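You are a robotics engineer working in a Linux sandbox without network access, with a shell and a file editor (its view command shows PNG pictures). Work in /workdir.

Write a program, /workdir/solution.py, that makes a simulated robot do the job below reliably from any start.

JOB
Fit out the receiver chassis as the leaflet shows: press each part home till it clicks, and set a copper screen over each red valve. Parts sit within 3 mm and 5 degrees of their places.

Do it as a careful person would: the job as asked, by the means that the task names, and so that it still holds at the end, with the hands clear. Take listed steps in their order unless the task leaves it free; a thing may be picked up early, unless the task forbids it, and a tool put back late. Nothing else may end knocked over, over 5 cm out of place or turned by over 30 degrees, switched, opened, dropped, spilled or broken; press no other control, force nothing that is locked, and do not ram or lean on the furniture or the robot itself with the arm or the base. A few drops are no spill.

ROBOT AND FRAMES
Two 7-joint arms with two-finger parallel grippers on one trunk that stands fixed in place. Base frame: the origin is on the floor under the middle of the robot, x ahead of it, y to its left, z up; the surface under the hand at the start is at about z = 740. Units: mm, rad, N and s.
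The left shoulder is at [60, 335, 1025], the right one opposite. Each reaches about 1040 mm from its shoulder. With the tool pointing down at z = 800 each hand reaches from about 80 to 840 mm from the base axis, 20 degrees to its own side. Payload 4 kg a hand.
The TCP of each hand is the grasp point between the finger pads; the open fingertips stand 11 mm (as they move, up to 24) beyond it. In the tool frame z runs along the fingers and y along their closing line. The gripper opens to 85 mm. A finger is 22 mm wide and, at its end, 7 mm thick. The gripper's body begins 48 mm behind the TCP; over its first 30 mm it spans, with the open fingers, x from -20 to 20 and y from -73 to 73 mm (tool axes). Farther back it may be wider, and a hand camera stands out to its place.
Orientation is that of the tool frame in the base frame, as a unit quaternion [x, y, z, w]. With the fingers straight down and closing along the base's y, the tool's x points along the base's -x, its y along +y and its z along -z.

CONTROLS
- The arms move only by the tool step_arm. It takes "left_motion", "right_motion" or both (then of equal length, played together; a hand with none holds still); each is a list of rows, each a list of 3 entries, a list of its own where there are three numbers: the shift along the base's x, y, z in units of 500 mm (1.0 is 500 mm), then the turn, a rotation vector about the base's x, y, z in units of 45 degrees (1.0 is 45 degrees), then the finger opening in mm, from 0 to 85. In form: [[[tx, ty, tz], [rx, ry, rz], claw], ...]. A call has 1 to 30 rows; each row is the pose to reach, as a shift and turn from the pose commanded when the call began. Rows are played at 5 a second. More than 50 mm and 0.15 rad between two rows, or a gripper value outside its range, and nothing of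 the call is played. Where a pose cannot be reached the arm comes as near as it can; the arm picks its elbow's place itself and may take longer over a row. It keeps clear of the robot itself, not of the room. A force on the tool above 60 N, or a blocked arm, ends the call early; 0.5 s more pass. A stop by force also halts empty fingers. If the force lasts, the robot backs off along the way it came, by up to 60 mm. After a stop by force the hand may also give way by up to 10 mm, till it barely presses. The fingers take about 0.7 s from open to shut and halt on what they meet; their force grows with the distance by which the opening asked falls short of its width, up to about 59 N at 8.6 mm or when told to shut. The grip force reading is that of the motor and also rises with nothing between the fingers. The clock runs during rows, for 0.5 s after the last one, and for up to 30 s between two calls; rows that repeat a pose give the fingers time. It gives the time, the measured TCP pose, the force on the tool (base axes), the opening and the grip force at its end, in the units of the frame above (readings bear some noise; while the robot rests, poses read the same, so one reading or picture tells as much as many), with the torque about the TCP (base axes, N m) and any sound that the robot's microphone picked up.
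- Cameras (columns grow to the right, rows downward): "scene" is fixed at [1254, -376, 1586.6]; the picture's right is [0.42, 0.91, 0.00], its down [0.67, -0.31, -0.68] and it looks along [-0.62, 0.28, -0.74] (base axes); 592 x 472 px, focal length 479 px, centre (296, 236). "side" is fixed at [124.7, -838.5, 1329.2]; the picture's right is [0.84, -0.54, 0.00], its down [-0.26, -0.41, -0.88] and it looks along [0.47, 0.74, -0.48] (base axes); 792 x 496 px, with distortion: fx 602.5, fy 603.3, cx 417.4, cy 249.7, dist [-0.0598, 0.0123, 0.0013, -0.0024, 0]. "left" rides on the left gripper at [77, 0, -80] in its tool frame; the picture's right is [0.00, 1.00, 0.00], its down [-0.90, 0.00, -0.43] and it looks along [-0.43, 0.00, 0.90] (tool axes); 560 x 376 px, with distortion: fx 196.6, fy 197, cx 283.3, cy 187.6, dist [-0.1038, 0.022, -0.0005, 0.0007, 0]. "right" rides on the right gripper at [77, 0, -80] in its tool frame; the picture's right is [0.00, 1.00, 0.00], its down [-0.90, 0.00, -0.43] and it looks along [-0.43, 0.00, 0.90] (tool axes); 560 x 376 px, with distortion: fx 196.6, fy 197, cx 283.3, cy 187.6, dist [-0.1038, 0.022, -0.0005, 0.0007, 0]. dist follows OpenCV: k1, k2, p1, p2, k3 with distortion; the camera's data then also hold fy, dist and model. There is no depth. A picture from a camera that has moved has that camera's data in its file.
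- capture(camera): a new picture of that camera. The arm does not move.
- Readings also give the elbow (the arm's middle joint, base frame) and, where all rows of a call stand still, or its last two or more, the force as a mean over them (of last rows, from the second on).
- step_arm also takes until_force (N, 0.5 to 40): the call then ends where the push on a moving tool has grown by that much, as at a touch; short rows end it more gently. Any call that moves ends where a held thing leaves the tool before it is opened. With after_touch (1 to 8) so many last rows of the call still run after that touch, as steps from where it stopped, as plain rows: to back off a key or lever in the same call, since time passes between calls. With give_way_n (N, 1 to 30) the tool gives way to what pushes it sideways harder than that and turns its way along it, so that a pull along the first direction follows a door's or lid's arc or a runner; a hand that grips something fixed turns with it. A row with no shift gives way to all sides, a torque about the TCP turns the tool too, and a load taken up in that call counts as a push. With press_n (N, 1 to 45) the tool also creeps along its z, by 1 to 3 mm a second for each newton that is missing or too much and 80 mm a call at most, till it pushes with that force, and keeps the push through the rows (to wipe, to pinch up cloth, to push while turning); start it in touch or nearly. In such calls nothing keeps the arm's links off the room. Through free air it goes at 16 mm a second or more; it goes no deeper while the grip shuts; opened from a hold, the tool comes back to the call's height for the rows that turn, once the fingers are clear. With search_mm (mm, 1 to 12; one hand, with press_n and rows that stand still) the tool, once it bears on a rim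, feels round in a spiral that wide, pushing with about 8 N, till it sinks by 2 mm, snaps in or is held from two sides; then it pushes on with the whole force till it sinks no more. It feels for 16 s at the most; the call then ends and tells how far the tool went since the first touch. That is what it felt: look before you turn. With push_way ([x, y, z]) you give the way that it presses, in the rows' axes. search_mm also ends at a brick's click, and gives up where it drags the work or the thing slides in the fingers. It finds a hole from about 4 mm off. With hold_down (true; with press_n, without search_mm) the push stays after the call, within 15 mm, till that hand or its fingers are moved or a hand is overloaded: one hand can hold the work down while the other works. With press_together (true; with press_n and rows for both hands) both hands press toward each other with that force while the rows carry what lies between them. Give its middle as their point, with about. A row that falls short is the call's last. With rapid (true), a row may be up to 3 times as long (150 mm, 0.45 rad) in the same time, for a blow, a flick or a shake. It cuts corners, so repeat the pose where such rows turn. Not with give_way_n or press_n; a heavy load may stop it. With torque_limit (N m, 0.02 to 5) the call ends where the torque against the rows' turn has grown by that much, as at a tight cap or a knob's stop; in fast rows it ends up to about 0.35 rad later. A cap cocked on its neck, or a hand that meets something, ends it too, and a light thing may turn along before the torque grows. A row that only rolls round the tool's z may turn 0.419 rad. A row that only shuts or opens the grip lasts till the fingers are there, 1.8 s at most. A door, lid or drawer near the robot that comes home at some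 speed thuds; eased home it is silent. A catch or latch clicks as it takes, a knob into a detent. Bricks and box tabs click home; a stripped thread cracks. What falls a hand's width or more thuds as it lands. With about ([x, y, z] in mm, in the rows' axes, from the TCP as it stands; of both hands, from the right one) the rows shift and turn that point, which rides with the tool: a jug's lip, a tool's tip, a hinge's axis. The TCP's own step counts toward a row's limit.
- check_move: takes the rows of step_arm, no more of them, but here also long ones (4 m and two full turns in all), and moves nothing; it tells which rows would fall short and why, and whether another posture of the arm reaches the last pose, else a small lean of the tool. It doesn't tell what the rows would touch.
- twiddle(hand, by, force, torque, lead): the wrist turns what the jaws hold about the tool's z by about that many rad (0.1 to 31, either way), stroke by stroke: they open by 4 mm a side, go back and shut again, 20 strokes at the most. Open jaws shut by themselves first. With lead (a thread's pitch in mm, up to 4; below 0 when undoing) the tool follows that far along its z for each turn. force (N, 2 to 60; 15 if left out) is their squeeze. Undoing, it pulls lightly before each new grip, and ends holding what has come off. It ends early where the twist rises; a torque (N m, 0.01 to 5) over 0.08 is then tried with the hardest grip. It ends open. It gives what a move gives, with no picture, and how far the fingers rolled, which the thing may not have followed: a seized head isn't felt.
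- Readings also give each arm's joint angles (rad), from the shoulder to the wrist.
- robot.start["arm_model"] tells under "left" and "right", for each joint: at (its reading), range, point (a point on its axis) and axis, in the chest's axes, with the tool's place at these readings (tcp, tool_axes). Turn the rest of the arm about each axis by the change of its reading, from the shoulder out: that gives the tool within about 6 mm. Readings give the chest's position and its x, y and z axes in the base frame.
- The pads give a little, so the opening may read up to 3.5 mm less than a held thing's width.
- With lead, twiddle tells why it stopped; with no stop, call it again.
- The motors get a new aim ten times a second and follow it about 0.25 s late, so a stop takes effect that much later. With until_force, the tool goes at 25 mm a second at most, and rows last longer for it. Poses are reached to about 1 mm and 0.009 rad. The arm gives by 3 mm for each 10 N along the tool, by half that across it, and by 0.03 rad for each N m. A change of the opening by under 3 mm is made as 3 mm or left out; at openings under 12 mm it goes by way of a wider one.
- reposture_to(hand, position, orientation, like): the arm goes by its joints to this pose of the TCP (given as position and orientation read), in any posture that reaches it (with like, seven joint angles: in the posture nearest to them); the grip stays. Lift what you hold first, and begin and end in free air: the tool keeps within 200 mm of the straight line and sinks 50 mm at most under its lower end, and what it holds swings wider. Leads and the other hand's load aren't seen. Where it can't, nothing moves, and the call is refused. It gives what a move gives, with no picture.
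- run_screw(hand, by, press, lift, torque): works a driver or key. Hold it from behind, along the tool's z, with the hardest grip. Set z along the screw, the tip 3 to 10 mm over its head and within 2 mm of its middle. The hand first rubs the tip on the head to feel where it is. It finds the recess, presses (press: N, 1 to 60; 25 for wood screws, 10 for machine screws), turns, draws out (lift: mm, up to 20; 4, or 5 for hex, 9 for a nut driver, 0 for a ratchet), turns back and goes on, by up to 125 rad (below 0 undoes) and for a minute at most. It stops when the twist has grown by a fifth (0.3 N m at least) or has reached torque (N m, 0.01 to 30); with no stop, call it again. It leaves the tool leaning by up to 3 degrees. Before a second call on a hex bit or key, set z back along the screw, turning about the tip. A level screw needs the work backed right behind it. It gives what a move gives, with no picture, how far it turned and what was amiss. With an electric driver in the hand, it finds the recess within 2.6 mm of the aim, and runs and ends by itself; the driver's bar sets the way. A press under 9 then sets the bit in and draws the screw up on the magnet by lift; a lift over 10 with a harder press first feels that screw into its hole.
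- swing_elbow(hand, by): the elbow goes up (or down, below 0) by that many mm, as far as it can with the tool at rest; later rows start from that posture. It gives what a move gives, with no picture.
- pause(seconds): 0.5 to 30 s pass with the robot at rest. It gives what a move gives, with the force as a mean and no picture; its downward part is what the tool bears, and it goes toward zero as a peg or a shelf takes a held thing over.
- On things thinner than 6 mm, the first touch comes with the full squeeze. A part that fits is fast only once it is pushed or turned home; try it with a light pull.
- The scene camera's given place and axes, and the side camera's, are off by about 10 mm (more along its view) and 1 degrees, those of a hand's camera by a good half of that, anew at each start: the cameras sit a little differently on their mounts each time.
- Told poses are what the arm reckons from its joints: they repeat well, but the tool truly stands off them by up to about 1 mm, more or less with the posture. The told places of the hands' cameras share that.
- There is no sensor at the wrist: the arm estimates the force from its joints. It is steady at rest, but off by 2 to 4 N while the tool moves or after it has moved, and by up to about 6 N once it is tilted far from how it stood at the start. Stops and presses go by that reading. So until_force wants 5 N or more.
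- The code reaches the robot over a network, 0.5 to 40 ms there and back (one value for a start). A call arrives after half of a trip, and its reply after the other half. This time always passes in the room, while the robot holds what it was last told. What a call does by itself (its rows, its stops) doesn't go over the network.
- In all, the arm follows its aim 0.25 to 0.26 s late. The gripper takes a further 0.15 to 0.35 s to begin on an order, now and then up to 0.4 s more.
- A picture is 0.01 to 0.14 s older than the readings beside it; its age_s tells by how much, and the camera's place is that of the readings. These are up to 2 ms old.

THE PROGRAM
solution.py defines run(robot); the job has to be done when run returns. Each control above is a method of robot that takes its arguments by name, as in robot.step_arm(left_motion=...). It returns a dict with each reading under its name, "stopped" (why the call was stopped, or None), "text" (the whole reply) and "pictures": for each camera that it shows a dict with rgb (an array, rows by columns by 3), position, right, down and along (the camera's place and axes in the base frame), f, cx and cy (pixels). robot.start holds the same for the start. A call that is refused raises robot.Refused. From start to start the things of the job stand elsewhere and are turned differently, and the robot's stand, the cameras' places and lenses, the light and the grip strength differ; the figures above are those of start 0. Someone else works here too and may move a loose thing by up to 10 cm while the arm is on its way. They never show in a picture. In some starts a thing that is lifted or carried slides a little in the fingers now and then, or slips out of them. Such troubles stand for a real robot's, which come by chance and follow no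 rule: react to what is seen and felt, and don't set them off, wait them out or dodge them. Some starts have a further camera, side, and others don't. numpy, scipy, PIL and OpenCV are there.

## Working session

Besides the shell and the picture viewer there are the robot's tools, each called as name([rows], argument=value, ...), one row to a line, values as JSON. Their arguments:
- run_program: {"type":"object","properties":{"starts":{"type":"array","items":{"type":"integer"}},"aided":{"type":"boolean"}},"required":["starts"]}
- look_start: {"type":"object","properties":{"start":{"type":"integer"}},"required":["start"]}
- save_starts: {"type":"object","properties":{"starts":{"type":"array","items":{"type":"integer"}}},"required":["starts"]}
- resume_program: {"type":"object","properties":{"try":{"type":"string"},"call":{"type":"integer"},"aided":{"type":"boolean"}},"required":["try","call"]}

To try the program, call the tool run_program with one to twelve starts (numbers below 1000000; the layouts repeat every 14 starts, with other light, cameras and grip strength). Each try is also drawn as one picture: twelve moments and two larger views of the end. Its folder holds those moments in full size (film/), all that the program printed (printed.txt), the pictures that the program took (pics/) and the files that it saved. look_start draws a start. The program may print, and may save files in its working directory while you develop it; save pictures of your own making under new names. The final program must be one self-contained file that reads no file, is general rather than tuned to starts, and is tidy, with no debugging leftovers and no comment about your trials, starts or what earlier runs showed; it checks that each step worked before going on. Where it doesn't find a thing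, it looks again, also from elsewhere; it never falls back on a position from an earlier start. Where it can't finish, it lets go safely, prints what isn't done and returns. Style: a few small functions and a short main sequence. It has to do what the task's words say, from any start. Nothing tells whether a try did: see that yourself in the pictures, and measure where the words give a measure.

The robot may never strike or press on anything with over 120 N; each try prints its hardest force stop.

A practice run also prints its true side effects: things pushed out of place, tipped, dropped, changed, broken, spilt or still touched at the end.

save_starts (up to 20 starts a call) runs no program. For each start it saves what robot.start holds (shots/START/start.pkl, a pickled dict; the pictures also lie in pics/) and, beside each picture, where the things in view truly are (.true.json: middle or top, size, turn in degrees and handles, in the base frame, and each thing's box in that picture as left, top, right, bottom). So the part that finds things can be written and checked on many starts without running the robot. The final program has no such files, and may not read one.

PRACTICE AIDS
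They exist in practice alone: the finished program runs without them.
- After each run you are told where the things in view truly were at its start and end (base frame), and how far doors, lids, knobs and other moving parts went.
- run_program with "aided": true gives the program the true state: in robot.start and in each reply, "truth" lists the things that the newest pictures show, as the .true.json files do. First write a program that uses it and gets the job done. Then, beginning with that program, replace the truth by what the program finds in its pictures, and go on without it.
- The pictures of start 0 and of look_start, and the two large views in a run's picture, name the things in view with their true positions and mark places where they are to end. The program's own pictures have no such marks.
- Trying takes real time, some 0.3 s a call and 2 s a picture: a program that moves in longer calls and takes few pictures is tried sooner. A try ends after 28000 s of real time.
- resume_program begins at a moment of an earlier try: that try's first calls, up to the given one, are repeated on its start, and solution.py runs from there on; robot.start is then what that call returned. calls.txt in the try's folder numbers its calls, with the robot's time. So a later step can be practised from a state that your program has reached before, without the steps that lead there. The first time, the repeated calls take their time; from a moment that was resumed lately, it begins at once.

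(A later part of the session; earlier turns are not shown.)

```bash
cd /workdir && cat src/i_plan.py src/k_act.py
```

```text
from h_scene import *
from collections import namedtuple
from functools import cache

# ------------------------------------------------------------------ planning
# A grasp is the tool's pose in the part's frame.

FINGER_GAP, BACK_OFF = 4.5, 45.
Move = namedtuple('Move', 'cost hand part start grasp width goal')


@cache
def side_grasps(kind):
    """Grasps across the part's widest stretch, their costs, and the width that the fingers meet."""
    zone, step = kind.grip_zone, 2.5 if kind.length < 40 else 5.
    angle, side, across, height = grid(np.radians(np.arange(0, 151, 15)), [-1, 1], np.arange(-7.5, 15, 2.5),
                                       np.arange(zone[0] - 5, zone[-1] + 5, step)).T
    tips = pose(np.c_[across, 0 * across, height], turn_y(np.pi - angle) @ turn_z((side > 0) * np.pi))
    x, _, z = np.moveaxis(apply(inv(tips), zone[:, None] * UP), -1, 0)
    covered = (np.abs(x) < 9) & (z < -2) & (z > -30)
    length = covered.sum(1)
    depth, off_centre = (np.where(covered, value, 0).sum(1) / np.maximum(length, 1) for value in (-z, np.abs(x)))
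    cost = 2 * np.maximum(1 - length / min(22, len(zone)), 0) + np.maximum(9 - depth, 0) * 0.1 + np.maximum(off_centre - 4, 0) * 0.15
    grasps, balls = tips @ pose(-fingertip(2 * kind.radius) * UP), gripper_balls(2 * kind.radius)
    body = balls[balls[:, 2] < -25]
    x, y, z = np.moveaxis(apply(grasps, body[:, :3]), -1, 0)
    gap = (np.max([-x - kind.radius, np.abs(y) - kind.radius, z - kind.length], 0) - body[:, 3]).min(1)
    keep = (length >= min(12, 0.45 * len(zone))) & ((angle > 0) | (side > 0)) & (gap > 0)
    return grasps[keep], cost[keep], 2 * kind.radius


@cache
def end_grasps(kind):
    """Grasps by the two ends, which only serve to lay a part elsewhere."""
    side, dip, across = grid([-1, 1], [3, 4.5, 6, 9], [-5, 0, 5]).T
    R = axes([1, 0, 0], np.outer(side, [0, 1, 0]))
    tools = pose(np.c_[dip - fingertip(min(kind.length, 80)), across, 0 * dip] + kind.middle, R)
    return tools, 3 + (9 - dip) * 0.15 + np.abs(across) * 0.1, kind.length


def rolls(kind, T):
    """The part's frame turned about its axis in the ways that make no difference to it."""
    if kind.square:
        return T @ pose(R=turn_z(np.arange(4) * np.pi / 2))
    angles = np.arange(0, 360, 15) if abs(T[2, 2]) > 0.6 else [0, -8, 8, -16, 16, -30, 30]
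    return pose(T[:3, 3], axes(T[:3, 2], [1e-3, 0, -1]) @ turn_z(np.radians(angles)))


def backed(tool):
    return tool @ pose(-BACK_OFF * UP)


def hover_height(kind, T, prisms):
    """How far to lift a part so that it is clear of its neighbours."""
    prisms = np.array(prisms)
    near = prisms[(distances(point(T, kind.middle), prisms) < kind.length / 2 + 30) & (prisms[:, 7] == 0)]
    return max(60., near[near[:, 6] < 1000, 6].max(initial=0) + 20 - kind.lowest(T))


def way_costs(hand, kind, T, grasps, width, prisms, least_gap=1.5):
    """For each grasp and each roll of a part in the pose T, how hard it is to have the hand there (inf: impossible)."""
    tools = rolls(kind, T) @ grasps[:, None]
    cost = np.full(tools.shape[:2], np.inf)
    fit = (tools[..., 2, 2] < -0.35) & (np.abs(tools[..., 2, 1]) < 0.55)
    if fit.any():
        cost[fit] = postures(hand, tools[fit], hover_height(kind, T, prisms))[1].min(1) + 3 * tools[fit, 2, 1] ** 2
    balls = gripper_balls(width + 2 * FINGER_GAP)
    balls += np.where(balls[:, 2:3] < -15, [0, 0, 0, 2], [0, 0, 0.7, 0])
    for shift in (0, BACK_OFF):
        fit = cost < np.inf
        if fit.any():
            gap = clearance(tools[fit] @ pose(-shift * UP), balls, prisms, 8.)
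            cost[fit] += np.where(gap < least_gap, np.inf, np.maximum(7 - gap, 0) ** 2 * 0.06)
    return cost


def takes(hands, scene, part, family, least_gap):
    """For each hand (and each end of a screen), the more promising grasps of a family with their costs and rolls."""
    kind, found = part.kind, []
    grasps, weakness, width = family(kind)
    for hand in hands if width + 2 * FINGER_GAP <= 85 else []:
        for T in [part.pose] + [part.pose @ end_over_end(kind)] * (kind is SCREEN):
            cost = way_costs(hand, kind, T, grasps, width, scene.obstacles(part, hand), least_gap)
            roll, cost = cost.argmin(1), cost.min(1) + weakness + RANDOM.random(len(cost)) * scene.setbacks
            order = np.argsort(cost)[:np.isfinite(cost).sum()]
            slants = grasps[order, 2, :3].round(3) @ [1, 10, 100]
            if len(order):
                k = np.concatenate([order[slants == slant][:6] for slant in set(slants)])
                found.append((cost[k], hand, rolls(kind, T)[roll[k]], grasps[k], width))
    return found


def cheapest(options, scene, part, goal):
    """The best move that begins with one of the takes and ends with the part at the goal; None if there is none."""
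    moves = []
    for cost, hand, starts, grasps, width in options:
        cost = cost + way_costs(hand, part.kind, goal, grasps, width, scene.obstacles(part, hand)).min(1)
        cost += np.arccos(-grasps[:, 2, 2]) ** 2 * (goal[2, 2] > 0.9) + 0.3 * (hand != scene.busy_hand)
        k = cost.argmin()
        moves.append(Move(cost[k], hand, part, starts[k], grasps[k], width, goal))
    return min((move for move in moves if move.cost < np.inf), key=lambda move: move.cost, default=None)


def edge_cost(scene, spots):
    """A part that is dropped near the table's edge may roll off it."""
    return np.maximum(160 - scene.inland(spots), 0) / 30


def resting_poses(hands, scene, part, toward):
    """Poses on free, flat spots from which the part is likely to be taken with ease, the best first."""
    kind, prisms, poses = part.kind, np.array(scene.obstacles(part)), []
    spots = apply(scene.chassis, grid(np.arange(-170, 260, 15), np.arange(-600, 601, 15), [0]))
    spots[:, 2] = scene.support(spots)
    room = distances(spots + 3 * UP, prisms[1:]) + 1e3 * (prisms[1:, 6] < spots[:, 2:] + 1)
    room = np.min([room.min(1), scene.inland(spots) - 35, np.abs(scene.tray_edge(spots))], 0)
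    for hand in hands:
        reaches = [norm(spots[:, :2] - shoulder(each)[:2]) for each in (hand, min(hands, key=lambda h: norm(shoulder(h) - part.middle)))]
        cost = (np.abs(reaches[0] - 560) / 150 + np.maximum(reaches[1] - 640, 0) / 40 + norm(shoulder(hand) - toward) / 200
                + np.maximum(kind.length / 2 + 30 - room, 0) / 6 + norm(spots - part.middle) / 400 + edge_cost(scene, spots))
        cost[(room < kind.length / 2 + 3) | (norm(spots - part.middle) < 40)] = np.inf
        for _ in range(3):
            spot, value = spots[cost.argmin()], cost.min()
            cost[norm(spots - spot) < 80] = np.inf
            back = heading(shoulder(hand) - spot)
            turns = [turn_z(back + yaw) @ turn_y(np.pi / 2) for yaw in (0, 0.7, -0.7)] if kind not in UPRIGHT_ONLY else []
            for k, R in enumerate([turn_z(back)] * (kind not in (LAMP, FUSE)) + turns):
                T = pose(spot, R) @ pose(-kind.middle)
                poses.append((value + 0.2 * k, raised(T, spot[2] - kind.lowest(T))))
    return [T for value, T in sorted(poses, key=lambda entry: entry[0]) if value < np.inf]


def detour(hands, scene, part, goal, options):
    """A move to a resting pose from which the part can go on to the goal, if there is a goal."""
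    best = None
    for T in resting_poses(hands, scene, part, part.middle if goal is None else goal[:3, 3]) if options else []:
        move = cheapest(options, scene, part, T)
        if move and goal is not None:
            here, part.pose = part.pose, T
            onward = cheapest(takes(hands, scene, part, side_grasps, 1.5), scene, part, goal)
            part.pose, move = here, move._replace(cost=max(move.cost, onward.cost if onward else 50) + 1.5 + edge_cost(scene, T[:3, 3]) / 2)
        if move and (best is None or move.cost < best.cost - 0.3):
            best = move
        if best and best.cost < min(option[0].min() for option in options) + 3.5:
            break
    return best


def next_move(hands, scene, parts, goal):
    """The next move to get one of the parts to the goal (None: out of the way): that itself, a detour, or clearing a neighbour."""
    for least_gap in (1.5, -1.5, -5):
        options = {part: takes(hands, scene, part, side_grasps, least_gap) for part in parts}
        moves = [cheapest(options[part], scene, part, goal) for part in parts if goal is not None]
        if all(move is None or move.cost > 4.5 for move in moves):
            for part in parts if scene.detours < 3 else []:
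                moves.append(detour(hands, scene, part, goal, options[part] + takes(hands, scene, part, end_grasps, least_gap)))
        if not any(moves):
            for other in sorted(scene.loose(), key=lambda other: norm(other.middle - parts[0].middle))[1:3]:
                if norm(other.middle - parts[0].middle) < 90 and scene.detours < 5:
                    moves.append(detour(hands, scene, other, None, takes(hands, scene, other, side_grasps, least_gap)))
        if any(moves):
            return min(filter(None, moves), key=lambda move: move.cost)
    return None
from j_look import *
from contextlib import suppress
from x_dev import only, spoil

# ------------------------------------------------------------------ handling


def hover(arm, scene, part, tool, lift, balls):
    """Brings the hand above a tool pose."""
    joints, cost = postures(arm.hand, tool[None], lift)
    choices = easiest([raised(tool, lift)], joints, cost + 0.4 * np.abs(joints - arm.joints).max(-1))
    if not travel(arm, choices, balls, scene.obstacles(part, arm.hand)):
        raise Mishap('the hand did not get there')


def rise(arm, height):
    """Straight up, slowly at first; it goes on where a part slips out."""
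    top = raised(arm.aim, height)
    if not (arm.move(raised(arm.aim, 14), step=4) and arm.move(top, step=15)) and 'left the tool' in arm.stopped:
        arm.move(top, step=10, until_force=10)


def bear(arm, tool, push, tare):
    """Bears down, giving way to side loads, till this force is reached or the part clicks or yields too far."""
    inward, deepest = level(heading(shoulder(arm.hand) - tool[:3, 3])), 8.
    for _ in range(16):
        force, miss = arm.force - tare, tool[:3, 3] - arm.pose[:3, 3]
        if force[2] > 20:
            deepest = min(deepest, max(miss[2], -1) + 2.5)
        if arm.clicked or force[2] > push - 1 or miss[2] > deepest:
            break
        aside = (0.5 * (force - np.clip(force, -1.5, 1.5)) + 0.4 * miss) * [1, 1, 0]
        arm.move(pose(aside + min(5, 1 + 0.55 * (push - force[2])) * (0.25 * inward - UP)) @ arm.aim, step=3)
        note('    bear', push, 'CLICK' if arm.clicked else '', arm.pose[:3, 3] - tool[:3, 3], arm.force - tare, arm.aim[:3, 3] - tool[:3, 3], np.degrees(Rotation.from_matrix(arm.pose[:3, :3] @ tool[:3, :3].T).as_rotvec()))  # dev
    return arm.pose[2, 3] - tool[2, 3]


def ease(arm, tool):
    """Takes the load off the hand where it is."""
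    arm.move(pose(arm.pose[:3, 3], tool[:3, :3]), step=6)
    note('    bear', 0, 'CLICK' if arm.clicked else '', arm.pose[:3, 3] - tool[:3, 3], arm.force, arm.aim[:3, 3] - tool[:3, 3], np.degrees(Rotation.from_matrix(arm.pose[:3, :3] @ tool[:3, :3].T).as_rotvec()))  # dev


def touch_down(arm, tool, clear):
    """Down toward a tool pose, slowly over the last stretch, till the hand meets something; gives the idle force reading."""
    tare = arm.force
    if arm.move(raised(tool, clear), step=10, until_force=8):
        tare = arm.force
        arm.move(raised(tool, -4), step=2.5, until_force=6)
    note('  down', 'CLICK' if arm.clicked else '', arm.pose[:3, 3] - tool[:3, 3], arm.force - tare, tare, arm.width)  # dev
    return tare


def holding(arm, move):
    return arm.loaded and move.width - 3 < arm.width < move.width + 2.5


def grip(arm, scene, move):
    """Goes to the part, looks at it closely, takes it and lifts it."""
    part, opening = move.part, move.width + 2 * FINGER_GAP
    lift = hover_height(part.kind, move.start, scene.obstacles(part))
    arm.move(claw=opening)
    hover(arm, scene, None, move.start @ move.grasp, lift, gripper_balls(opening))
    views = [see(arm)]
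    if not arm.move(backed(move.start @ move.grasp), step=10, until_force=12):
        raise Mishap('something is in the way')
    part.pose = look_closely(scene, part, move.start, views + [see(arm)])
    tool = part.pose @ move.grasp
    planned, now = clearance(np.array([move.start @ move.grasp, tool]), gripper_balls(opening), scene.obstacles(part))
    if now < min(planned - 2.5, 0):
        raise Mishap('no room for the fingers')
    arm.move(backed(tool))
    if not arm.move(tool, step=4, until_force=7) and norm(arm.pose[:3, 3] - tool[:3, 3]) > 2.5:
        note('  blocked', arm.pose[:3, 3] - tool[:3, 3], arm.force)  # dev
        arm.move(backed(tool), step=10)
        raise Mishap('the fingers met something')
    arm.move(claw=max(move.width - 13, 0), rest=4)
    note('  width', arm.width, arm.pose[:3, 3] - tool[:3, 3], arm.force)  # dev
    if not holding(arm, move):
        if not arm.loaded:
            scene.parts.remove(part)
            scene.blanks.append(part)
        arm.move(claw=max(opening, arm.width + 4), rest=4)
        raise Mishap('the fingers did not close on the part')
    arm.carrying = True
    arm.move(raised(arm.aim, 14), step=4)


def skim(arm, scene, part, choices, balls):
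    """Carries a part low over the table and away from its edge, to above one of the choices; gives that one, or None."""
    inward = scene.chassis[:3, 0] * np.clip(170 - scene.inland(arm.pose[:3, 3]), 0, 150)
    for tool, joints in choices:
        route = low_route(arm.hand, arm.joints, polish(arm.hand, raised(tool, 35), joints), inward, balls, scene.obstacles(part, arm.hand))
        if route:
            now, first, last = forward(arm.hand, np.array([arm.joints, route[0], route[-1]]))[:, 2, 3]
            note('  skim', len(route) - 1, first - now, last - tool[2, 3])  # dev
            if first < now + 2 or arm.move(raised(arm.aim, first - now), step=15):
                if follow(arm, route, raised(tool, last - tool[2, 3])):
                    return tool
            if arm.stopped:
                raise Mishap('the part slipped or met something')
    return None


def carry(arm, scene, move, goal):
    """Takes the held part to above the goal, turned as suits the arm best; gives the goal so turned."""
    part, kind = move.part, move.part.kind
    prisms = scene.obstacles(part, arm.hand)
    lift, tools = hover_height(kind, goal, prisms), rolls(kind, goal) @ move.grasp
    joints, cost = postures(arm.hand, tools, lift)
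    cost = way_costs(arm.hand, kind, goal, move.grasp[None], move.width, prisms).T + cost - cost.min(1, keepdims=True, initial=99)
    choices = easiest(tools, joints, cost + 0.4 * np.abs(joints - arm.joints).max(-1))
    if not (holding(arm, move) and choices):
        raise Mishap('the way to its goal is barred' if holding(arm, move) else 'the part slipped')
    balls = np.r_[gripper_balls(move.width), kind.balls(inv(move.grasp))]
    tool = skim(arm, scene, part, choices, balls)
    if tool is None:
        note('  HIGH ROUTE')  # dev
        tool = choices[0][0]
        rise(arm, hover_height(kind, arm.pose @ inv(move.grasp), prisms))
        hover(arm, scene, part, tool, lift, balls)
    if not holding(arm, move):
        raise Mishap('the part slipped')
    return tool @ inv(move.grasp)


def release(arm, scene, part):
    arm.carrying = False
    arm.move(claw=min(max(arm.width + 2 * FINGER_GAP, arm.claw), 85) if arm.loaded else None, rest=4)
    rise(arm, hover_height(part.kind, part.pose, scene.obstacles(part)))


def lay_down(arm, scene, move, goal):
    """Carries the held part to a resting pose, lowers it until it rests there, and lets go."""
    goal = carry(arm, scene, move, goal)
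    tool = goal @ move.grasp
    touch_down(arm, tool, 15)
    ease(arm, tool)
    move.part.pose = goal
    release(arm, scene, move.part)


def feel_for_socket(arm, tool):
    """Feels round on the rim; gives the tool pose over the socket, or None with the hand back on the rim."""
    ease(arm, tool)
    found = not arm.move(rest=4, press_n=12, search_mm=5, push_way=[0, 0, -1]) and 'it sank' in arm.stopped
    note('  search', 'CLICK' if arm.clicked else '', arm.pose[:3, 3] - tool[:3, 3], arm.force, arm.stopped[:160] if arm.stopped else None)  # dev
    if found or arm.clicked:
        return pose(np.r_[arm.pose[:2, 3], tool[2, 3]], tool[:3, :3])
    height = arm.pose[2, 3] - tool[2, 3]
    arm.move(raised(tool, height + 2), step=3)
    return None


def insert(arm, tool, place):
    """Lowers the held part into or over its socket and presses it home; False if it does not go in."""
    entry, screen, arm.clicked = place.rim - place.seat, place.kind is SCREEN, False
    tare = touch_down(arm, tool, (RED.length if screen else entry) + 10)
    touched = arm.pose[2, 3] - tool[2, 3]
    if not arm.loaded or touched > entry + 20:
        return False
    height = bear(arm, tool, 12, tare)
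    inside = height < max(entry - 3, touched - 2.5)
    for attempt in range(2):
        if not (inside or arm.clicked):
            found = feel_for_socket(arm, tool)
            tool, inside = tool if found is None else found, found is not None
        if not arm.loaded:
            return False
        height = bear(arm, tool, 8 if screen else 42, tare)
        if arm.clicked or height < 3 or attempt:
            break
        inside = False
    ease(arm, tool)
    return arm.clicked or inside or height < 3


def reach_over(arm, scene, part, grasps, opening, cost):
    """Brings the hand above a part in its socket, in the grasp and roll that suit best; gives that tool pose."""
    tools = rolls(part.kind, part.pose) @ grasps[:, None]
    cost = cost(tools) + angle_between(tools[..., :3, 1], arm.pose[:3, 1]) / 3
    cost += way_costs(arm.hand, part.kind, part.pose, grasps, opening - 2 * FINGER_GAP, scene.obstacles(part, arm.hand))
    if cost.min() == np.inf:
        raise Mishap('no room for the fingers at the socket')
    tool = tools[np.unravel_index(cost.argmin(), cost.shape)]
    arm.move(claw=opening, rest=3)
    hover(arm, scene, None, tool, hover_height(part.kind, part.pose, scene.obstacles(part)), gripper_balls(opening))
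    return tool


def slant(tools):
    return angle_between(tools[..., :3, 2], -UP)


def press_top(arm, scene, part):
    """Presses on a part that stands in its socket, with the closed fingertips."""
    slants = np.radians([0, 15, -15, 30, -30])
    grasps = pose(part.kind.length * UP, turn_y(np.pi - slants)) @ pose(np.outer(np.sign(slants), [-9, 0, 0]) - fingertip(0) * UP)
    tool = reach_over(arm, scene, part, grasps, 0., lambda tools: 5 * slant(tools))
    bear(arm, tool, 49, touch_down(arm, tool, 14))
    ease(arm, tool)
    rise(arm, hover_height(part.kind, part.pose, scene.obstacles(part)))


def straighten(arm, scene, part, lean):
    """Stands a leaning valve upright by closing the fingers on it along its lean."""
    grasps, weakness, width = side_grasps(part.kind)
    tool = reach_over(arm, scene, part, grasps, min(width + 2 * (FINGER_GAP + norm(lean) * part.kind.length), 70),
                      lambda tools: weakness[:, None] + 2 * slant(tools) + 12 * (1 - np.abs(tools[..., :3, 1] @ unit(lean))))
    if arm.move(tool, step=5, until_force=7):
        arm.move(claw=width - 13, rest=4)
        note('  straighten', arm.width, arm.pose[:3, 3] - tool[:3, 3], arm.force, tool[:3, 1] @ unit(lean), 'CLICK' if arm.clicked else '')  # dev
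    release(arm, scene, part)


def true_up(arm, scene, part, views):
    """Looks at a fitted part from three more sides, and straightens it if it is a valve that leans."""
    for _ in range(3):
        lean = seat_lean(scene, part, views + view_spot(arm, scene, part.middle))
        if part.fit < 0.25 or norm(lean) < 0.055:
            return
        with suppress(Mishap):
            straighten(arm, scene, part, lean)
        views = [see(arm)]


def inspect(arm, scene, part):
    """Checks that the chassis has not shifted and that a part stands upright in its socket."""
    views = [see(arm)]
    if scene.shifted_chassis(views) is not None:
        follow_chassis(arm, scene)
    if norm(seat_lean(scene, part, views)) > 0.05 or part.fit < 0.35:
        true_up(arm, scene, part, views)
    if part.fit < 0.25:
        raise Misfit('the part is not seen at its place')


def install(arm, scene, move, place):
    """Carries the held part to its place, seats it there and checks it."""
    part = move.part
    goal = carry(arm, scene, move, move.goal)
    above = arm.aim
    if not insert(arm, goal @ move.grasp, place):
        rise(arm, above[2, 3] - arm.aim[2, 3])
        raise Misfit('the part did not go in')
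    spoil(arm, part, goal)  # dev
    part.pose = goal
    release(arm, scene, part)
    for _ in range(2):
        if not arm.clicked and part.kind is not SCREEN:
            press_top(arm, scene, part)
    if not arm.clicked and part.kind is not SCREEN:
        raise Misfit('the part did not click')
    part.place = place
    inspect(arm, scene, part)


def let_go(arm, scene, move):
    """Frees the hand after a mishap; what it still holds is set down first."""
    part = move.part
    for goal in (resting_poses([arm.hand], scene, part, arm.pose[:3, 3]) + [move.start]) if holding(arm, move) else []:
        with suppress(Mishap):
            return lay_down(arm, scene, move, goal)
    if arm.carrying:
        arm.carrying, part.pose = False, arm.pose @ inv(move.grasp)
    if arm.loaded:
        arm.move(raised(arm.pose, TABLE - arm.pose[2, 3]), step=5, until_force=6)
        arm.move(claw=min(arm.width + 2 * FINGER_GAP, 85), rest=4)
    rise(arm, max(TABLE + 130 - arm.pose[2, 3], 15))


def perform(arms, scene, move, place):
    """Carries out one move, which ends in the place if one is given; then finds the part again unless it is seated."""
    arm, part = use(arms, scene, move.hand), move.part
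    try:
        grip(arm, scene, move)
        if place:
            return install(arm, scene, move, place)
        lay_down(arm, scene, move, move.goal)
        scene.detours += 1
    except Mishap as mishap:
        note('  MISHAP', mishap)  # dev
        print(f'{part.kind.name}: {mishap}')
        scene.setbacks, part.place = scene.setbacks + 1, None
        let_go(arm, scene, move)
        if isinstance(mishap, Misfit):
            follow_chassis(arm, scene)
    part.fit = 0.
    look_near(arms, scene, part.middle)
    scene.parts = [each for each in scene.parts if each is not part or each.fit > 0]


def advance(arms, scene, place):
    """Makes the next move toward filling a place."""
    hands, goal = working_hands(arms), scene.seat(place)
    if not any(part.kind is place.kind for part in scene.loose()):
        look_everywhere(arms, scene, place.kind)
    parts = scene.occupants(place)[:1] or [part for part in scene.loose() if part.kind is place.kind]
    move = next_move(hands, scene, parts, goal if parts[0].kind is place.kind else None) if parts else None
    if move:
        note(move.part.kind.name, move.hand, 'fit' if move.goal is goal else 'detour', move.part.middle, 'axis', move.start[:3, 2] * 10, 'angle', np.degrees(np.arccos(-move.grasp[2, 2])) * np.sign(move.grasp[2, 0] + 1e-6), move.grasp[:3, 3], move.cost)  # dev
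        return perform(arms, scene, move, place if move.goal is goal else None)
    note('NO MOVE', place.kind.name, [part.middle for part in parts])  # dev
    scene.setbacks += 4
    for part in parts:
        look_near(arms, scene, part.middle)


def fill(arms, scene, place):
    """Gets a part of the right kind into a place; a screen only once its valve is in."""
    scene.setbacks = scene.detours = 0
    ready = all(scene.fitted(other) for other in PLACES[:PLACES.index(place)] if other.at == place.at)
    ready = ready and only(PLACES.index(place))  # dev
    while ready and scene.setbacks < 8 and not scene.fitted(place):
        try:
            advance(arms, scene, place)
        except Mishap as mishap:
            note('  MISHAP outside', mishap)  # dev
            print(f'{place.kind.name}: {mishap}')
            scene.setbacks += 2


def review(arms, scene):
    """Checks once more that the valves without a screen stand upright."""
    for part in scene.parts:
        if part.place and part.kind in (GOLD, CLEAR):
            with suppress(Mishap):
                true_up(nearest_arm(arms, scene, part.middle), scene, part, [])


def run(robot):
    arms = {hand: Arm(robot, hand) for hand in SIDE}
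    try:
        scene = explore(robot, arms)
    except Mishap as mishap:
        return print(f'Nothing was fitted: {mishap}.')
    for place in PLACES + PLACES:
        fill(arms, scene, place)
    review(arms, scene)
    for arm in arms.values():
        park(arm, scene.uncharted())
    undone = [place.kind.name for place in PLACES if not scene.fitted(place)]
    print('Not fitted: ' + ', '.join(undone) + '.' if undone else 'All parts are fitted.')
    note('done', undone)  # dev
```

```bash
cd /workdir && cat src/h_scene.py src/j_look.py
```

```text
from g_parts import *

# --------------------------------------------------------------------- scene

TRAY_TOP = 748.
TRAY_HALF = np.array([150., 110.])
TRAY_RINGS = {1: [(100, 75, 19), (100, 0, 19), (5, 75, 19), (-90, 75, 19), (5, -75, 19)],
              -1: [(100, 0, 19), (100, -75, 19), (-89, 75, 12), (-89, -74, 10)]}
LEAFLET_HALF, LEAFLET_DEPTH, LEAFLET_SLOPE = 210., 152., 1.7
CHASSIS_BLOCKS = [((-5, 0), (100, 175), 0.), ((62, 122), (17, 38), 55.), ((62, 122), (26, 24), 50.)]
GOOD_FIT, POOR_FIT = 0.65, 0.48


class Place:
    """Where a part belongs: x and y on the chassis, the height of its seat, and its socket's height and width."""

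    def __init__(self, kind, x, y, rim, width, seat=0.):
        self.kind, self.at, self.rim, self.width, self.seat = kind, (x, y), rim, width, seat


STEPS = [  # as the leaflet numbers them, from 2 to 10
    [Place(LARGE_KNOB, -67, 78, 16, 12, 3), Place(SMALL_KNOB, -67, 10, 16, 12, 3), Place(SMALL_KNOB, -67, -46.2, 16, 12, 3)],
    [Place(FUSE, -67, -150, 14, 18), Place(LAMP, -67, -100, 10, 21)],
    [Place(CAPACITOR, 65, -30, 8, 37), Place(CAPACITOR, 65, -90, 8, 37)],
    [Place(CAN, 0, 30, 6.3, 50), Place(CAN, 0, -90, 6.3, 50)],
    [Place(BLUE, -67, 150, 9, 36), Place(GREEN, 0, 150, 9, 36)],
    [Place(RED, 0, 90, 9, 36), Place(RED, 0, -30, 9, 36)],
    [Place(SCREEN, 0, 90, 9, 36), Place(SCREEN, 0, -30, 9, 36)],
    [Place(GOLD, 0, -150, 9, 36)],
    [Place(CLEAR, 65, 30, 9, 36), Place(CLEAR, 65, -150, 9, 36)]]
PLACES = sum(STEPS, [])
UPRIGHT_ONLY = (CAN, LARGE_KNOB, SMALL_KNOB)


class Part:
    """A part and where it was last seen."""

    def __init__(self, kind, T):
        self.kind, self.pose, self.place, self.fit = kind, T, None, 0.

    @property
    def middle(self):
        return point(self.pose, self.kind.middle)

    @property
    def corners(self):
        return apply(self.pose, self.kind.hull)

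    def prism(self):
        axis, radius = self.pose[:3, 2], self.kind.radius
        upright = abs(axis[2]) > 0.97
        frame = on_table(*self.middle[:2], heading(self.pose[:3, 0] if upright and self.kind.square else axis), 0.)
        rounding = 0. if self.kind.square else radius * axis[2] ** 2
        half = np.array([self.kind.length / 2 * norm(axis[:2]) + radius * abs(axis[2]), radius])
        return prism(frame, 0, 0, self.corners[:, 2].max(), half - rounding, rounding)


def end_over_end(kind):
    return pose(2 * kind.middle, turn_y(np.pi))


def share(views, colours, points):
    """The chance that the points have one of the colours, as a mean over the views that show them."""
    total, count = 0., 1e-6
    for view in views:
        pixels, weight = view.project(points), 1e5 / norm(points - view.eye) ** 2
        total = total + weight * sum(view.lookup(view.chances[COLOUR_INDEX[colour]], pixels) / 255 for colour in colours)
        count = count + weight * view.lookup(view.clear, pixels)
    return total / (count + 0.1)


def fit_board(views, guesses, colour, edge, outward):
    """The level pose that has the colour on the inner side of a board's edge, and wood on the outer side."""
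    def score(poses):
        inner, outer = (apply(poses, np.vstack([edge + side * d * outward for d in (3, 9)])) for side in (-1, 1))
        return (share(views, [colour], inner) * share(views, ['wood'], outer)).mean(-1)
    best = evolve(score, guesses, np.array([5., 5., 0.]), 0.03 * UP, rounds=4)
    return best if score(best) > 0.1 else None


class Scene:
    """All that is known of the table."""

    def __init__(self, chassis):
        self.chassis, self.parts, self.trays, self.leaflet, self.table = chassis, [], {}, None, None
        self.busy_hand, self.setbacks, self.detours, self.blanks = None, 0, 0, []

    def uncharted(self, hand=None):
        """Obstacles to keep clear of where it is not known what stands there."""
        return self.obstacles(None, hand) + [prism(np.eye(4), 0, 0, TRAY_TOP + 90, (3000, 3000))]

    def chart(self, views):
        """Finds the table's outline, the trays and the leaflet."""
        cells = apply(self.chassis, grid(np.arange(-400, 500, 8), np.arange(-800, 800, 8), [TABLE - CHASSIS_TOP]))
        wood = (share(views, ['wood', 'tray'], cells) > 0.6).reshape(-1, 200).astype(np.uint8)
        labels = cv2.connectedComponents(cv2.morphologyEx(wood, cv2.MORPH_OPEN, np.ones((5, 5))))[1].ravel()
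        self.table = cv2.convexHull(np.float32(cells[(labels > 0) & (np.bincount(labels)[labels] > 300), :2]))
        along = np.linspace(-0.9, 0.9, 7)
        rim = np.r_[grid([-1, 1], along, [0]), grid(along, [-1, 1], [0])]
        for side in (1, -1):
            guess = self.chassis @ pose([0, 340 * side, TRAY_TOP - CHASSIS_TOP])
            near = sorted(views, key=lambda view: norm(view.eye - guess[:3, 3]))[:4]
            tray = fit_board(near, around(guess, 72, 9, np.arange(-16, 17, 4)), 'tray', rim * [*TRAY_HALF, 0], np.trunc(rim))
            if tray is not None:
                self.trays[side] = tray
        rise = unit(np.array([1, 0, LEAFLET_SLOPE]))
        rim = np.r_[grid([0], np.linspace(-0.95, 0.95, 15)), grid([20, 50, 80, 110], [-1, 1])]
        edge = rim[:, :1] * rise + rim[:, 1:] * [0, LEAFLET_HALF, 0]
        guess = self.chassis @ pose([220, 0, TABLE - CHASSIS_TOP])
        near = sorted(views, key=lambda view: norm(view.eye - guess[:3, 3]))[:8]
        self.leaflet = fit_board(near, around(guess, 63, 9, np.arange(-16, 17, 4)), 'white', edge,
                                 np.where(rim[:, :1] > 0, rim[:, 1:] * [0, 1, 0], [-1, 0, 0]))

    def inland(self, points):
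        """How far points lie within the table's outline."""
        corners = self.table[:, 0]
        sides = unit(np.roll(corners, -1, 0) - corners)
        return ((points[..., None, :2] - corners) * (sides[:, ::-1] * [-1, 1])).sum(-1).min(-1)

    def tray_edge(self, points):
        """How far points lie within a tray's outline."""
        depths = [(TRAY_HALF - np.abs(apply(inv(tray), points)[..., :2])).min(-1) for tray in self.trays.values()]
        return np.max(depths + [np.full(points.shape[:-1], -99.)], 0)

    def support(self, points):
        """Height of the table, tray or chassis under points."""
        local = apply(inv(self.chassis), points) - CHASSIS_MIDDLE
        return np.where((np.abs(local[..., :2]) < CHASSIS_HALF).all(-1), CHASSIS_TOP, np.where(self.tray_edge(points) > 0, TRAY_TOP, TABLE))

    def floor(self, spot):
        """Lowest and highest level on which a thing can rest near a spot."""
        levels = self.support(spot + CUBE * 25)
        if self.support(spot[None]) == CHASSIS_TOP:
            return CHASSIS_TOP, CHASSIS_TOP + 9
        return levels.min(), levels[levels < CHASSIS_TOP].max(initial=TABLE)

    def uprights(self):
        """The chassis with its transformer, and the leaflet: pairs of a prism and its corners."""
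        pairs = [(prism(self.chassis, *middle, top, half), apply(self.chassis, CUBE * [*half, top / 2 + 22] + [*middle, top / 2 - 22]))
                 for middle, half, top in CHASSIS_BLOCKS]
        if self.leaflet is None:
            return pairs + [(prism(self.chassis, 290, 0, 150, (150, 280), slope=1.2), np.zeros((0, 3)))]
        half = LEAFLET_DEPTH / 2
        board = grid(np.linspace(0, LEAFLET_DEPTH, 6), np.linspace(-1, 1, 9) * LEAFLET_HALF) @ [[1, 0, LEAFLET_SLOPE], [0, 1, 0]]
        return pairs + [(prism(self.leaflet, half - 4, 0, half * LEAFLET_SLOPE, (half, LEAFLET_HALF + 5), slope=LEAFLET_SLOPE),
                         apply(self.leaflet, board))]

    def fixtures(self):
        """Prisms for the table, the robot's trunk, the chassis with its sockets, the leaflet and the trays."""
        prisms = [prism(np.eye(4), 0, 0, TABLE, (3000, 3000)), prism(np.eye(4), 0, 0, 1100, (90, 400))]
        prisms += [block for block, corners in self.uprights()]
        prisms += [prism(self.chassis, *place.at, place.rim, radius=place.width / 2) for place in PLACES]
        for side, tray in self.trays.items():
            prisms += [prism(tray, 0, 0, 0, TRAY_HALF + 1)] + [prism(tray, x, y, 8, radius=r) for x, y, r in TRAY_RINGS[side]]
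        return prisms

    def obstacles(self, skip=None, hand=None):
        idle = [prism(np.eye(4), 220, -440 * SIDE[hand], 1500, radius=150)] if hand else []
        return self.fixtures() + idle + [part.prism() for part in self.parts if part is not skip]

    def loose(self):
        return [part for part in self.parts if part.place is None]

    def missing(self):
        """The kinds of the parts that have not been found, once for each."""
        needed, known = [place.kind for place in PLACES], [part.kind for part in self.parts]
        return [kind for kind in KINDS for _ in range(needed.count(kind) - known.count(kind))]

    def seat(self, place):
        return self.chassis @ pose([*place.at, place.seat])

    def fitted(self, place):
        return any(part.place is place for part in self.parts)

    def occupants(self, place):
        """The loose parts that are in the way at a place."""
        axis = apply(self.seat(place), np.linspace(0, place.kind.length, 12)[:, None] * UP)
        return [part for part in self.loose() if distances(axis, [part.prism()]).min() < place.kind.radius - 2]

    def shifted_chassis(self, views):
        """The pose of the chassis if the views show that it has shifted, else None."""
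        views = [view.without(part.corners for part in self.parts) for view in views]
        moved = fit_sockets(views, self.chassis, 1000)
        before, after = (sum(len(agreeing_edges(view, T)[0]) for view in views) for T in (self.chassis, moved))
        shift = norm(apply(moved, WALL_FOOT) - apply(self.chassis, WALL_FOOT)).max()
        note('  chassis', moved[:3, 3] - self.chassis[:3, 3], shift, before, after)  # dev
        return moved if after > 1.3 * before + 25 and shift > 1.8 else None

    def bodies(self, skip=()):
        """All that can hide a part: the prisms, and the corners of each."""
        return zip(*self.uprights(), *[(part.prism(), part.corners) for part in self.parts if part not in skip])

    def unknown(self, view):
        """The view without the floor, without all that is known and, unless a search has failed, without the trays' labels."""
        labels = [apply(tray, CUBE * [12, 48, 0] - [140, 0, 0]) for tray in self.trays.values() if self.setbacks < 4]
        plate = [] if self.leaflet is None else [apply(self.leaflet, grid(np.linspace(5, 230, 5), np.linspace(-215, 215, 9), [3]))]
        view = view.without([*list(self.bodies())[1], *labels, *plate])
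        rays = view.rays()
        hits = view.eye + rays * (TABLE - view.eye[2]) / np.minimum(rays[..., 2:], -0.01)
        view.clear &= cv2.resize(np.uint8(self.inland(hits) > 0), view.size)
        return view

    def sight(self, view, points, skip=()):
        """The view without the things that stand before any of these points."""
        rays = points[:, None] + np.arange(8, 200, 8)[:, None] * unit(view.eye - points)[:, None]
        prisms, bodies = self.bodies(skip)
        hiding = distances(rays.reshape(-1, 3), prisms).min(0) < -1
        return view.without(corners for corners, hides in zip(bodies, hiding) if hides)

    def best_views(self, views, points, skip=()):
        """The four views that show these points best."""
        def worth(view):
            return view.shows(points).mean() ** 2 / norm(view.eye - points.mean(0))
        views = [self.sight(view, points, skip) for view in sorted(views, key=worth)[-6:]]
        return [view for view in sorted(views, key=worth)[-4:] if worth(view) > 0]

    def settle(self, kind, T, views, skip=None, trust=0.5):
        """Refines the pose of a part at rest: level on one surface, unless it is seen to be propped on something."""
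        middle, down = point(T, kind.middle), np.abs(T[2, :3] * [1, 1, 1 if kind.square else 0.8]).argmax()
        floor = np.array(self.floor(middle))

        def lean(T):
            return np.delete(T[2, :3], down) if down == 2 or kind.square else T[2, 2:3]

        def near(T):
            return (point(T, kind.middle) - middle) * trust
        free = refine(kind, T, views, lambda T: np.r_[near(T), 4 * (kind.lowest(T) - np.clip(kind.lowest(T), *floor))])
        base = floor[np.abs(floor - kind.lowest(free)).argmin()]
        height = base + (kind.length / 2 if down == 2 else kind.radius)
        flat = refine(kind, free, views, lambda T: np.r_[near(T), 7 * (point(T, kind.middle)[2] - height), 1000 * lean(T)], (3, 1.5))
        props = [each for each in self.obstacles(skip) if each[6] > base + 2]
        propped = norm(lean(free)) > 0.06 and distances(Part(kind, free).corners, props).min() < 4
        return free if propped and quality(kind, free, views) > quality(kind, flat, views) + 0.02 else flat

    def identify(self, kind, T, views, skip=None):
        """The part in this pose, settled and with its ends the right way round."""
        views = self.best_views(views, Part(kind, T).corners, [skip])
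        T = self.settle(kind, T, views, skip)
        if abs(T[2, 2]) < 0.7 and kind in (BLUE, GREEN):
            flipped = self.settle(kind, T @ pose(2 * kind.grip_zone.mean() * UP, turn_y(np.pi)), views, skip)
            T = max(T, flipped, key=lambda T: quality(kind, T, views))
        tell = {CAPACITOR: print_offset, CAN: screw_offset}.get(kind) if abs(T[2, 2]) < 0.7 else None
        part = Part(kind, T @ end_over_end(kind) if tell and tell(T, views) < 0 else T)
        part.fit = quality(kind, T, views)
        return part

    def find(self, kind, views):
        """A part of this kind that is not known yet; None if none is seen."""
        unknown = [self.unknown(view) for view in views]
        xs, ys = (np.arange(low, high, 5.) for low, high in zip(self.table.min((0, 1)), self.table.max((0, 1))))
        cells = grid(xs, ys, [0]).reshape(len(xs), len(ys), 3)
        cells[..., 2] = self.support(cells)
        valid, seeds = (self.inland(cells) > -5) & np.any([norm(cells - view.eye) < 420 for view in views], 0), []
        for standing, height in ((False, kind.radius * (1 + kind.square)), (True, kind.length * (1 if kind.square else 0.7))):
            chance = share(unknown, [list(COLOURS)[kind.main]], cells + UP * height) * valid
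            chance = cv2.GaussianBlur(chance, (0, 0), kind.radius / 12)
            chance -= 0.8 * cv2.GaussianBlur(chance, (0, 0), kind.radius / 2.5)
            tops = (chance == cv2.dilate(chance, np.ones((9, 9)))) & (chance > 0.05)
            seeds += [(value, standing, cell + UP * height) for value, cell in zip(chance[tops], cells[tops])]
        best = None
        for _, standing, spot in sorted(seeds, key=lambda seed: -seed[0])[:10]:
            if best and best.fit > GOOD_FIT and norm(spot - best.middle) > kind.length:
                continue
            bare = self.best_views(unknown, spot + CUBE * [10, 10, 5])
            part = self.identify(kind, search(kind, bare, spot, self.floor(spot), standing), views)
            part.fit = min(part.fit, quality(kind, part.pose, bare) + 0.1) * (0.9 if not standing and kind in UPRIGHT_ONLY else 1)
            part.fit -= 0.15 * sum(blank.kind is kind and norm(blank.middle - part.middle) < 45 for blank in self.blanks)
            if part.fit > (best.fit if best else POOR_FIT):
                best = part
        return best

    def take_stock(self, views):
        """Updates the loose parts that the views show well, and looks for the missing and the doubtful ones."""
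        doubtful = []
        for part in self.loose():
            plain = self.best_views(views, part.corners, [part])
            if sum(view.shows(part.corners).mean() for view in plain if norm(view.eye - part.middle) < 330) > 1.2:
                T = self.settle(part.kind, part.pose, plain, part)
                part.pose, part.fit = T, quality(part.kind, T, plain)
                doubtful += [part] if part.fit < GOOD_FIT else []
        self.parts = [part for part in self.parts if part not in doubtful]
        for kind in self.missing():
            self.parts += filter(None, [self.find(kind, views)])
        for part in doubtful:
            if part.kind in self.missing() and part.fit > POOR_FIT and all(norm(part.middle - other.middle) > 15 for other in self.parts):
                self.parts.append(part)
from i_plan import *

# ------------------------------------------------------------------- looking

CALIBRATION_LOOKS = [(-70, 55, 200, 0), (0, -5, 195, 0), (0, -20, 215, 32), (90, -75, 200, 0)]
SURVEYS = [[(90, 250), (60, 490), (-150, 470), (-170, 230)],
           [(170, 90), (200, 370), (-30, 580), (-30, 350), (-190, 350), (-170, 80), (0, 80)]]


class Mishap(Exception):
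    """A step did not work."""


class Misfit(Mishap):
    """A part did not go home in its socket."""


def use(arms, scene, hand):
    """The arm of this hand, with the other one out of its way."""
    for other in arms.values():
        if other.hand != hand and not park(other, scene.uncharted()):
            raise Mishap(f'the {other.hand} arm cannot get out of the way')
    scene.busy_hand = hand
    return arms[hand]


def working_hands(arms):
    return [hand for hand, arm in arms.items() if arm.wood is not None]


def nearest_arm(arms, scene, spot):
    return use(arms, scene, min(working_hands(arms), key=lambda hand: norm(shoulder(hand) - spot) - 150 * (hand == scene.busy_hand)))


def survey(arm, scene, spots, sides):
    """Pictures of the table from high above."""
    views = [go_look(arm, point(scene.chassis, [x, y * side, -30]), 250, scene.uncharted(arm.hand)) for side in sides for x, y in spots]
    return [view for view in views if view]


def view_sockets(arm, scene, further):
    """Pictures of the chassis from several sides."""
    side = SIDE[arm.hand]
    views = [go_look(arm, point(scene.chassis, [-20, y * side, 0]), distance + further, scene.uncharted(arm.hand),
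                     np.radians(yaw) * side, slant) for y, yaw, distance, slant in CALIBRATION_LOOKS]
    return [view for view in views if view]


def find_chassis(robot, arms):
    """The scene with the chassis placed by its sockets, and the picture that showed them."""
    views = [View(picture) for picture in robot.start['pictures'].values()]
    for attempt in range(5):
        scene = Scene(spot_chassis(views))
        arm = use(arms, scene, min(arms, key=lambda hand: norm(shoulder(hand) - scene.chassis[:3, 3])))
        view = go_look(arm, scene.chassis[:3, 3], 230 + 40 * (attempt % 2), scene.uncharted(arm.hand), slant=10 * attempt)
        if view:
            views.append(view)
            scene.chassis = locate_sockets([view], [scene.chassis, spot_chassis([view])])
            note('chassis', scene.chassis[:3, 3], len(agreeing_edges(view, fit_sockets([view], scene.chassis))[0]))  # dev
            if len(agreeing_edges(view, fit_sockets([view], scene.chassis))[0]) > 250 - 20 * attempt:
                return scene, view
    raise Mishap('the chassis was not found')


def explore(robot, arms):
    """Calibrates the hand cameras on the chassis and finds what is on the table."""
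    scene, view = find_chassis(robot, arms)
    hands = [view.hand] + [hand for hand in arms if hand != view.hand and norm(shoulder(hand) - scene.chassis[:3, 3]) < 900]
    views = [view]
    for attempt in range(2):
        for hand in hands:
            arm, side = use(arms, scene, hand), SIDE[hand]
            views += view_sockets(arm, scene, 30 * attempt)
            views += survey(arm, scene, SURVEYS[attempt], [side] if len(hands) > 1 else [-side, side])
        trims, scene.chassis, sound = calibrate(views, scene.chassis)
        if sound:
            break
    else:
        raise Mishap('the cameras could not be calibrated on the chassis')
    for hand, trim in trims.items():
        own = [mask_gripper(view.correct(trim)) for view in views if view.hand == hand]
        arms[hand].trim, arms[hand].wood = trim, wood_tone(own, scene.chassis)
        for view in own:
            classify(view, arms[hand].wood)
    scene.chart(views)
    scene.take_stock(views)
    keep('scene', None, scene.chassis, views, scene=(scene.trays, scene.leaflet, scene.table), parts=[(p.kind.name, p.pose) for p in scene.parts], trims=trims)  # dev
    note('explored', scene.chassis[:3, 3], np.degrees(heading(scene.chassis[:3, 0])), list(scene.trays), scene.leaflet is not None, 'missing', [k.name for k in scene.missing()], np.array([p.fit * 10 for p in scene.parts]))  # dev
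    return scene


def follow_chassis(arm, scene):
    """Looks at the sockets again and, if the chassis has shifted, moves it and its fitted parts in the scene."""
    views = view_sockets(arm, scene, 40)
    moved = scene.shifted_chassis(views) if views else None
    keep('follow', None, scene.chassis, views)  # dev
    if moved is not None:
        note('  CHASSIS MOVED')  # dev
        for part in scene.parts:
            part.pose = moved @ inv(scene.chassis) @ part.pose if part.place else part.pose
        scene.chassis = moved


def see(arm):
    return classify(arm.look(), arm.wood)


def view_spot(arm, scene, spot):
    """Pictures of a spot from three sides."""
    spot, outward = np.r_[spot[:2], scene.support(spot[None]) + 15], heading(spot - shoulder(arm.hand))
    views = [go_look(arm, spot + 55 * level(outward + angle), 240, scene.uncharted(arm.hand)) for angle in (-1.2, np.pi, 1.2)]
    return [classify(view, arm.wood) for view in views if view]


def look_near(arms, scene, spot):
    """Takes stock of what lies around a spot."""
    views = view_spot(nearest_arm(arms, scene, spot), scene, spot)
    known = list(scene.parts)  # dev
    if views:
        scene.take_stock(views)
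    for part in scene.parts:  # dev
        if part not in known or norm(part.middle - spot) < 30:  # dev
            keep('again', part.kind, part.pose, views)  # dev
            note('  near:', part.kind.name, part.middle, part.pose[:3, 2] * 10, part.fit, truth_of(part.kind, part.pose))  # dev
    note('  looked', len(views), 'missing', [k.name for k in scene.missing()])  # dev


def look_everywhere(arms, scene, kind):
    """Surveys the whole table again, from new places first, until no part of this kind is missing."""
    hands = working_hands(arms)
    for spots in SURVEYS[::-1]:
        for hand in sorted(hands, key=lambda hand: hand != scene.busy_hand):
            if kind in scene.missing():
                arm = use(arms, scene, hand)
                views = survey(arm, scene, spots, [SIDE[hand]] if len(hands) > 1 else [-1, 1])
                scene.take_stock([classify(view, arm.wood) for view in views])
                note('everywhere; missing', [k.name for k in scene.missing()])  # dev


def look_closely(scene, part, T, views):
    """The pose of a part, expected at T, as close views show it."""
    kind, views = part.kind, scene.best_views(views, part.corners, [part])
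    found = scene.settle(kind, T, views, part)
    matching, seen = agreement(kind, T, views)
    keep('close', kind, found, views, nominal=T)  # dev
    note('  close', point(found, kind.middle) - part.middle, np.degrees(angle_between(found[:3, 2], T[:3, 2])), 'q', quality(kind, found, views), matching / seen, truth_of(kind, found))  # dev
    fit, shift = quality(kind, found, views), point(found, kind.middle) - part.middle
    if fit < POOR_FIT and matching > 0.4 * seen / (1 + 0.4 * scene.setbacks):
        return T
    if fit < (GOOD_FIT if norm(shift) > 5 else POOR_FIT):
        raise Mishap('the part is not where it was')
    trust = 1 if norm(shift) > 5 else 0.2 if T[2, 2] > 0.99 else 0.6 if fit > part.fit - 0.12 else 0.3
    return pose((trust - 1) * shift) @ (found if kind.square else pose(found[:3, 3], axes(found[:3, 2], T[:3, 0])))


def seat_lean(scene, part, views):
    """The way that a fitted valve leans, in radians; for any part, notes how well the views show it at its place."""
    seat, kind = scene.seat(part.place), part.kind
    views = scene.best_views(views, part.corners, [part])

    def score(poses):
        poses[:, :3, 3] = seat[:3, 3]
        matching, seen = agreement(kind, poses, views)
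        return matching - 0.25 * seen
    starts = [seat] + [evolve(score, seat[None], 0., np.array([0.08, 0.08, 0.]), rounds=4)] * (kind in VALVES)
    fits = [refine(kind, T, views, lambda T: (T[:3, 3] - seat[:3, 3]) * [8, 8, 4], (5, 3, 2, 1.5)) for T in starts]
    part.fit, T = max(((quality(kind, T, views), T) for T in fits), key=lambda fit: fit[0])
    keep('seat', kind, T, views, seat=seat)  # dev
    note('  seat', len(views), 'tilt', np.degrees(T[:2, 2]), 'q', part.fit, truth_of(kind, seat))  # dev
    return T[:3, 2] * [1, 1, 0] * (kind in VALVES)
```

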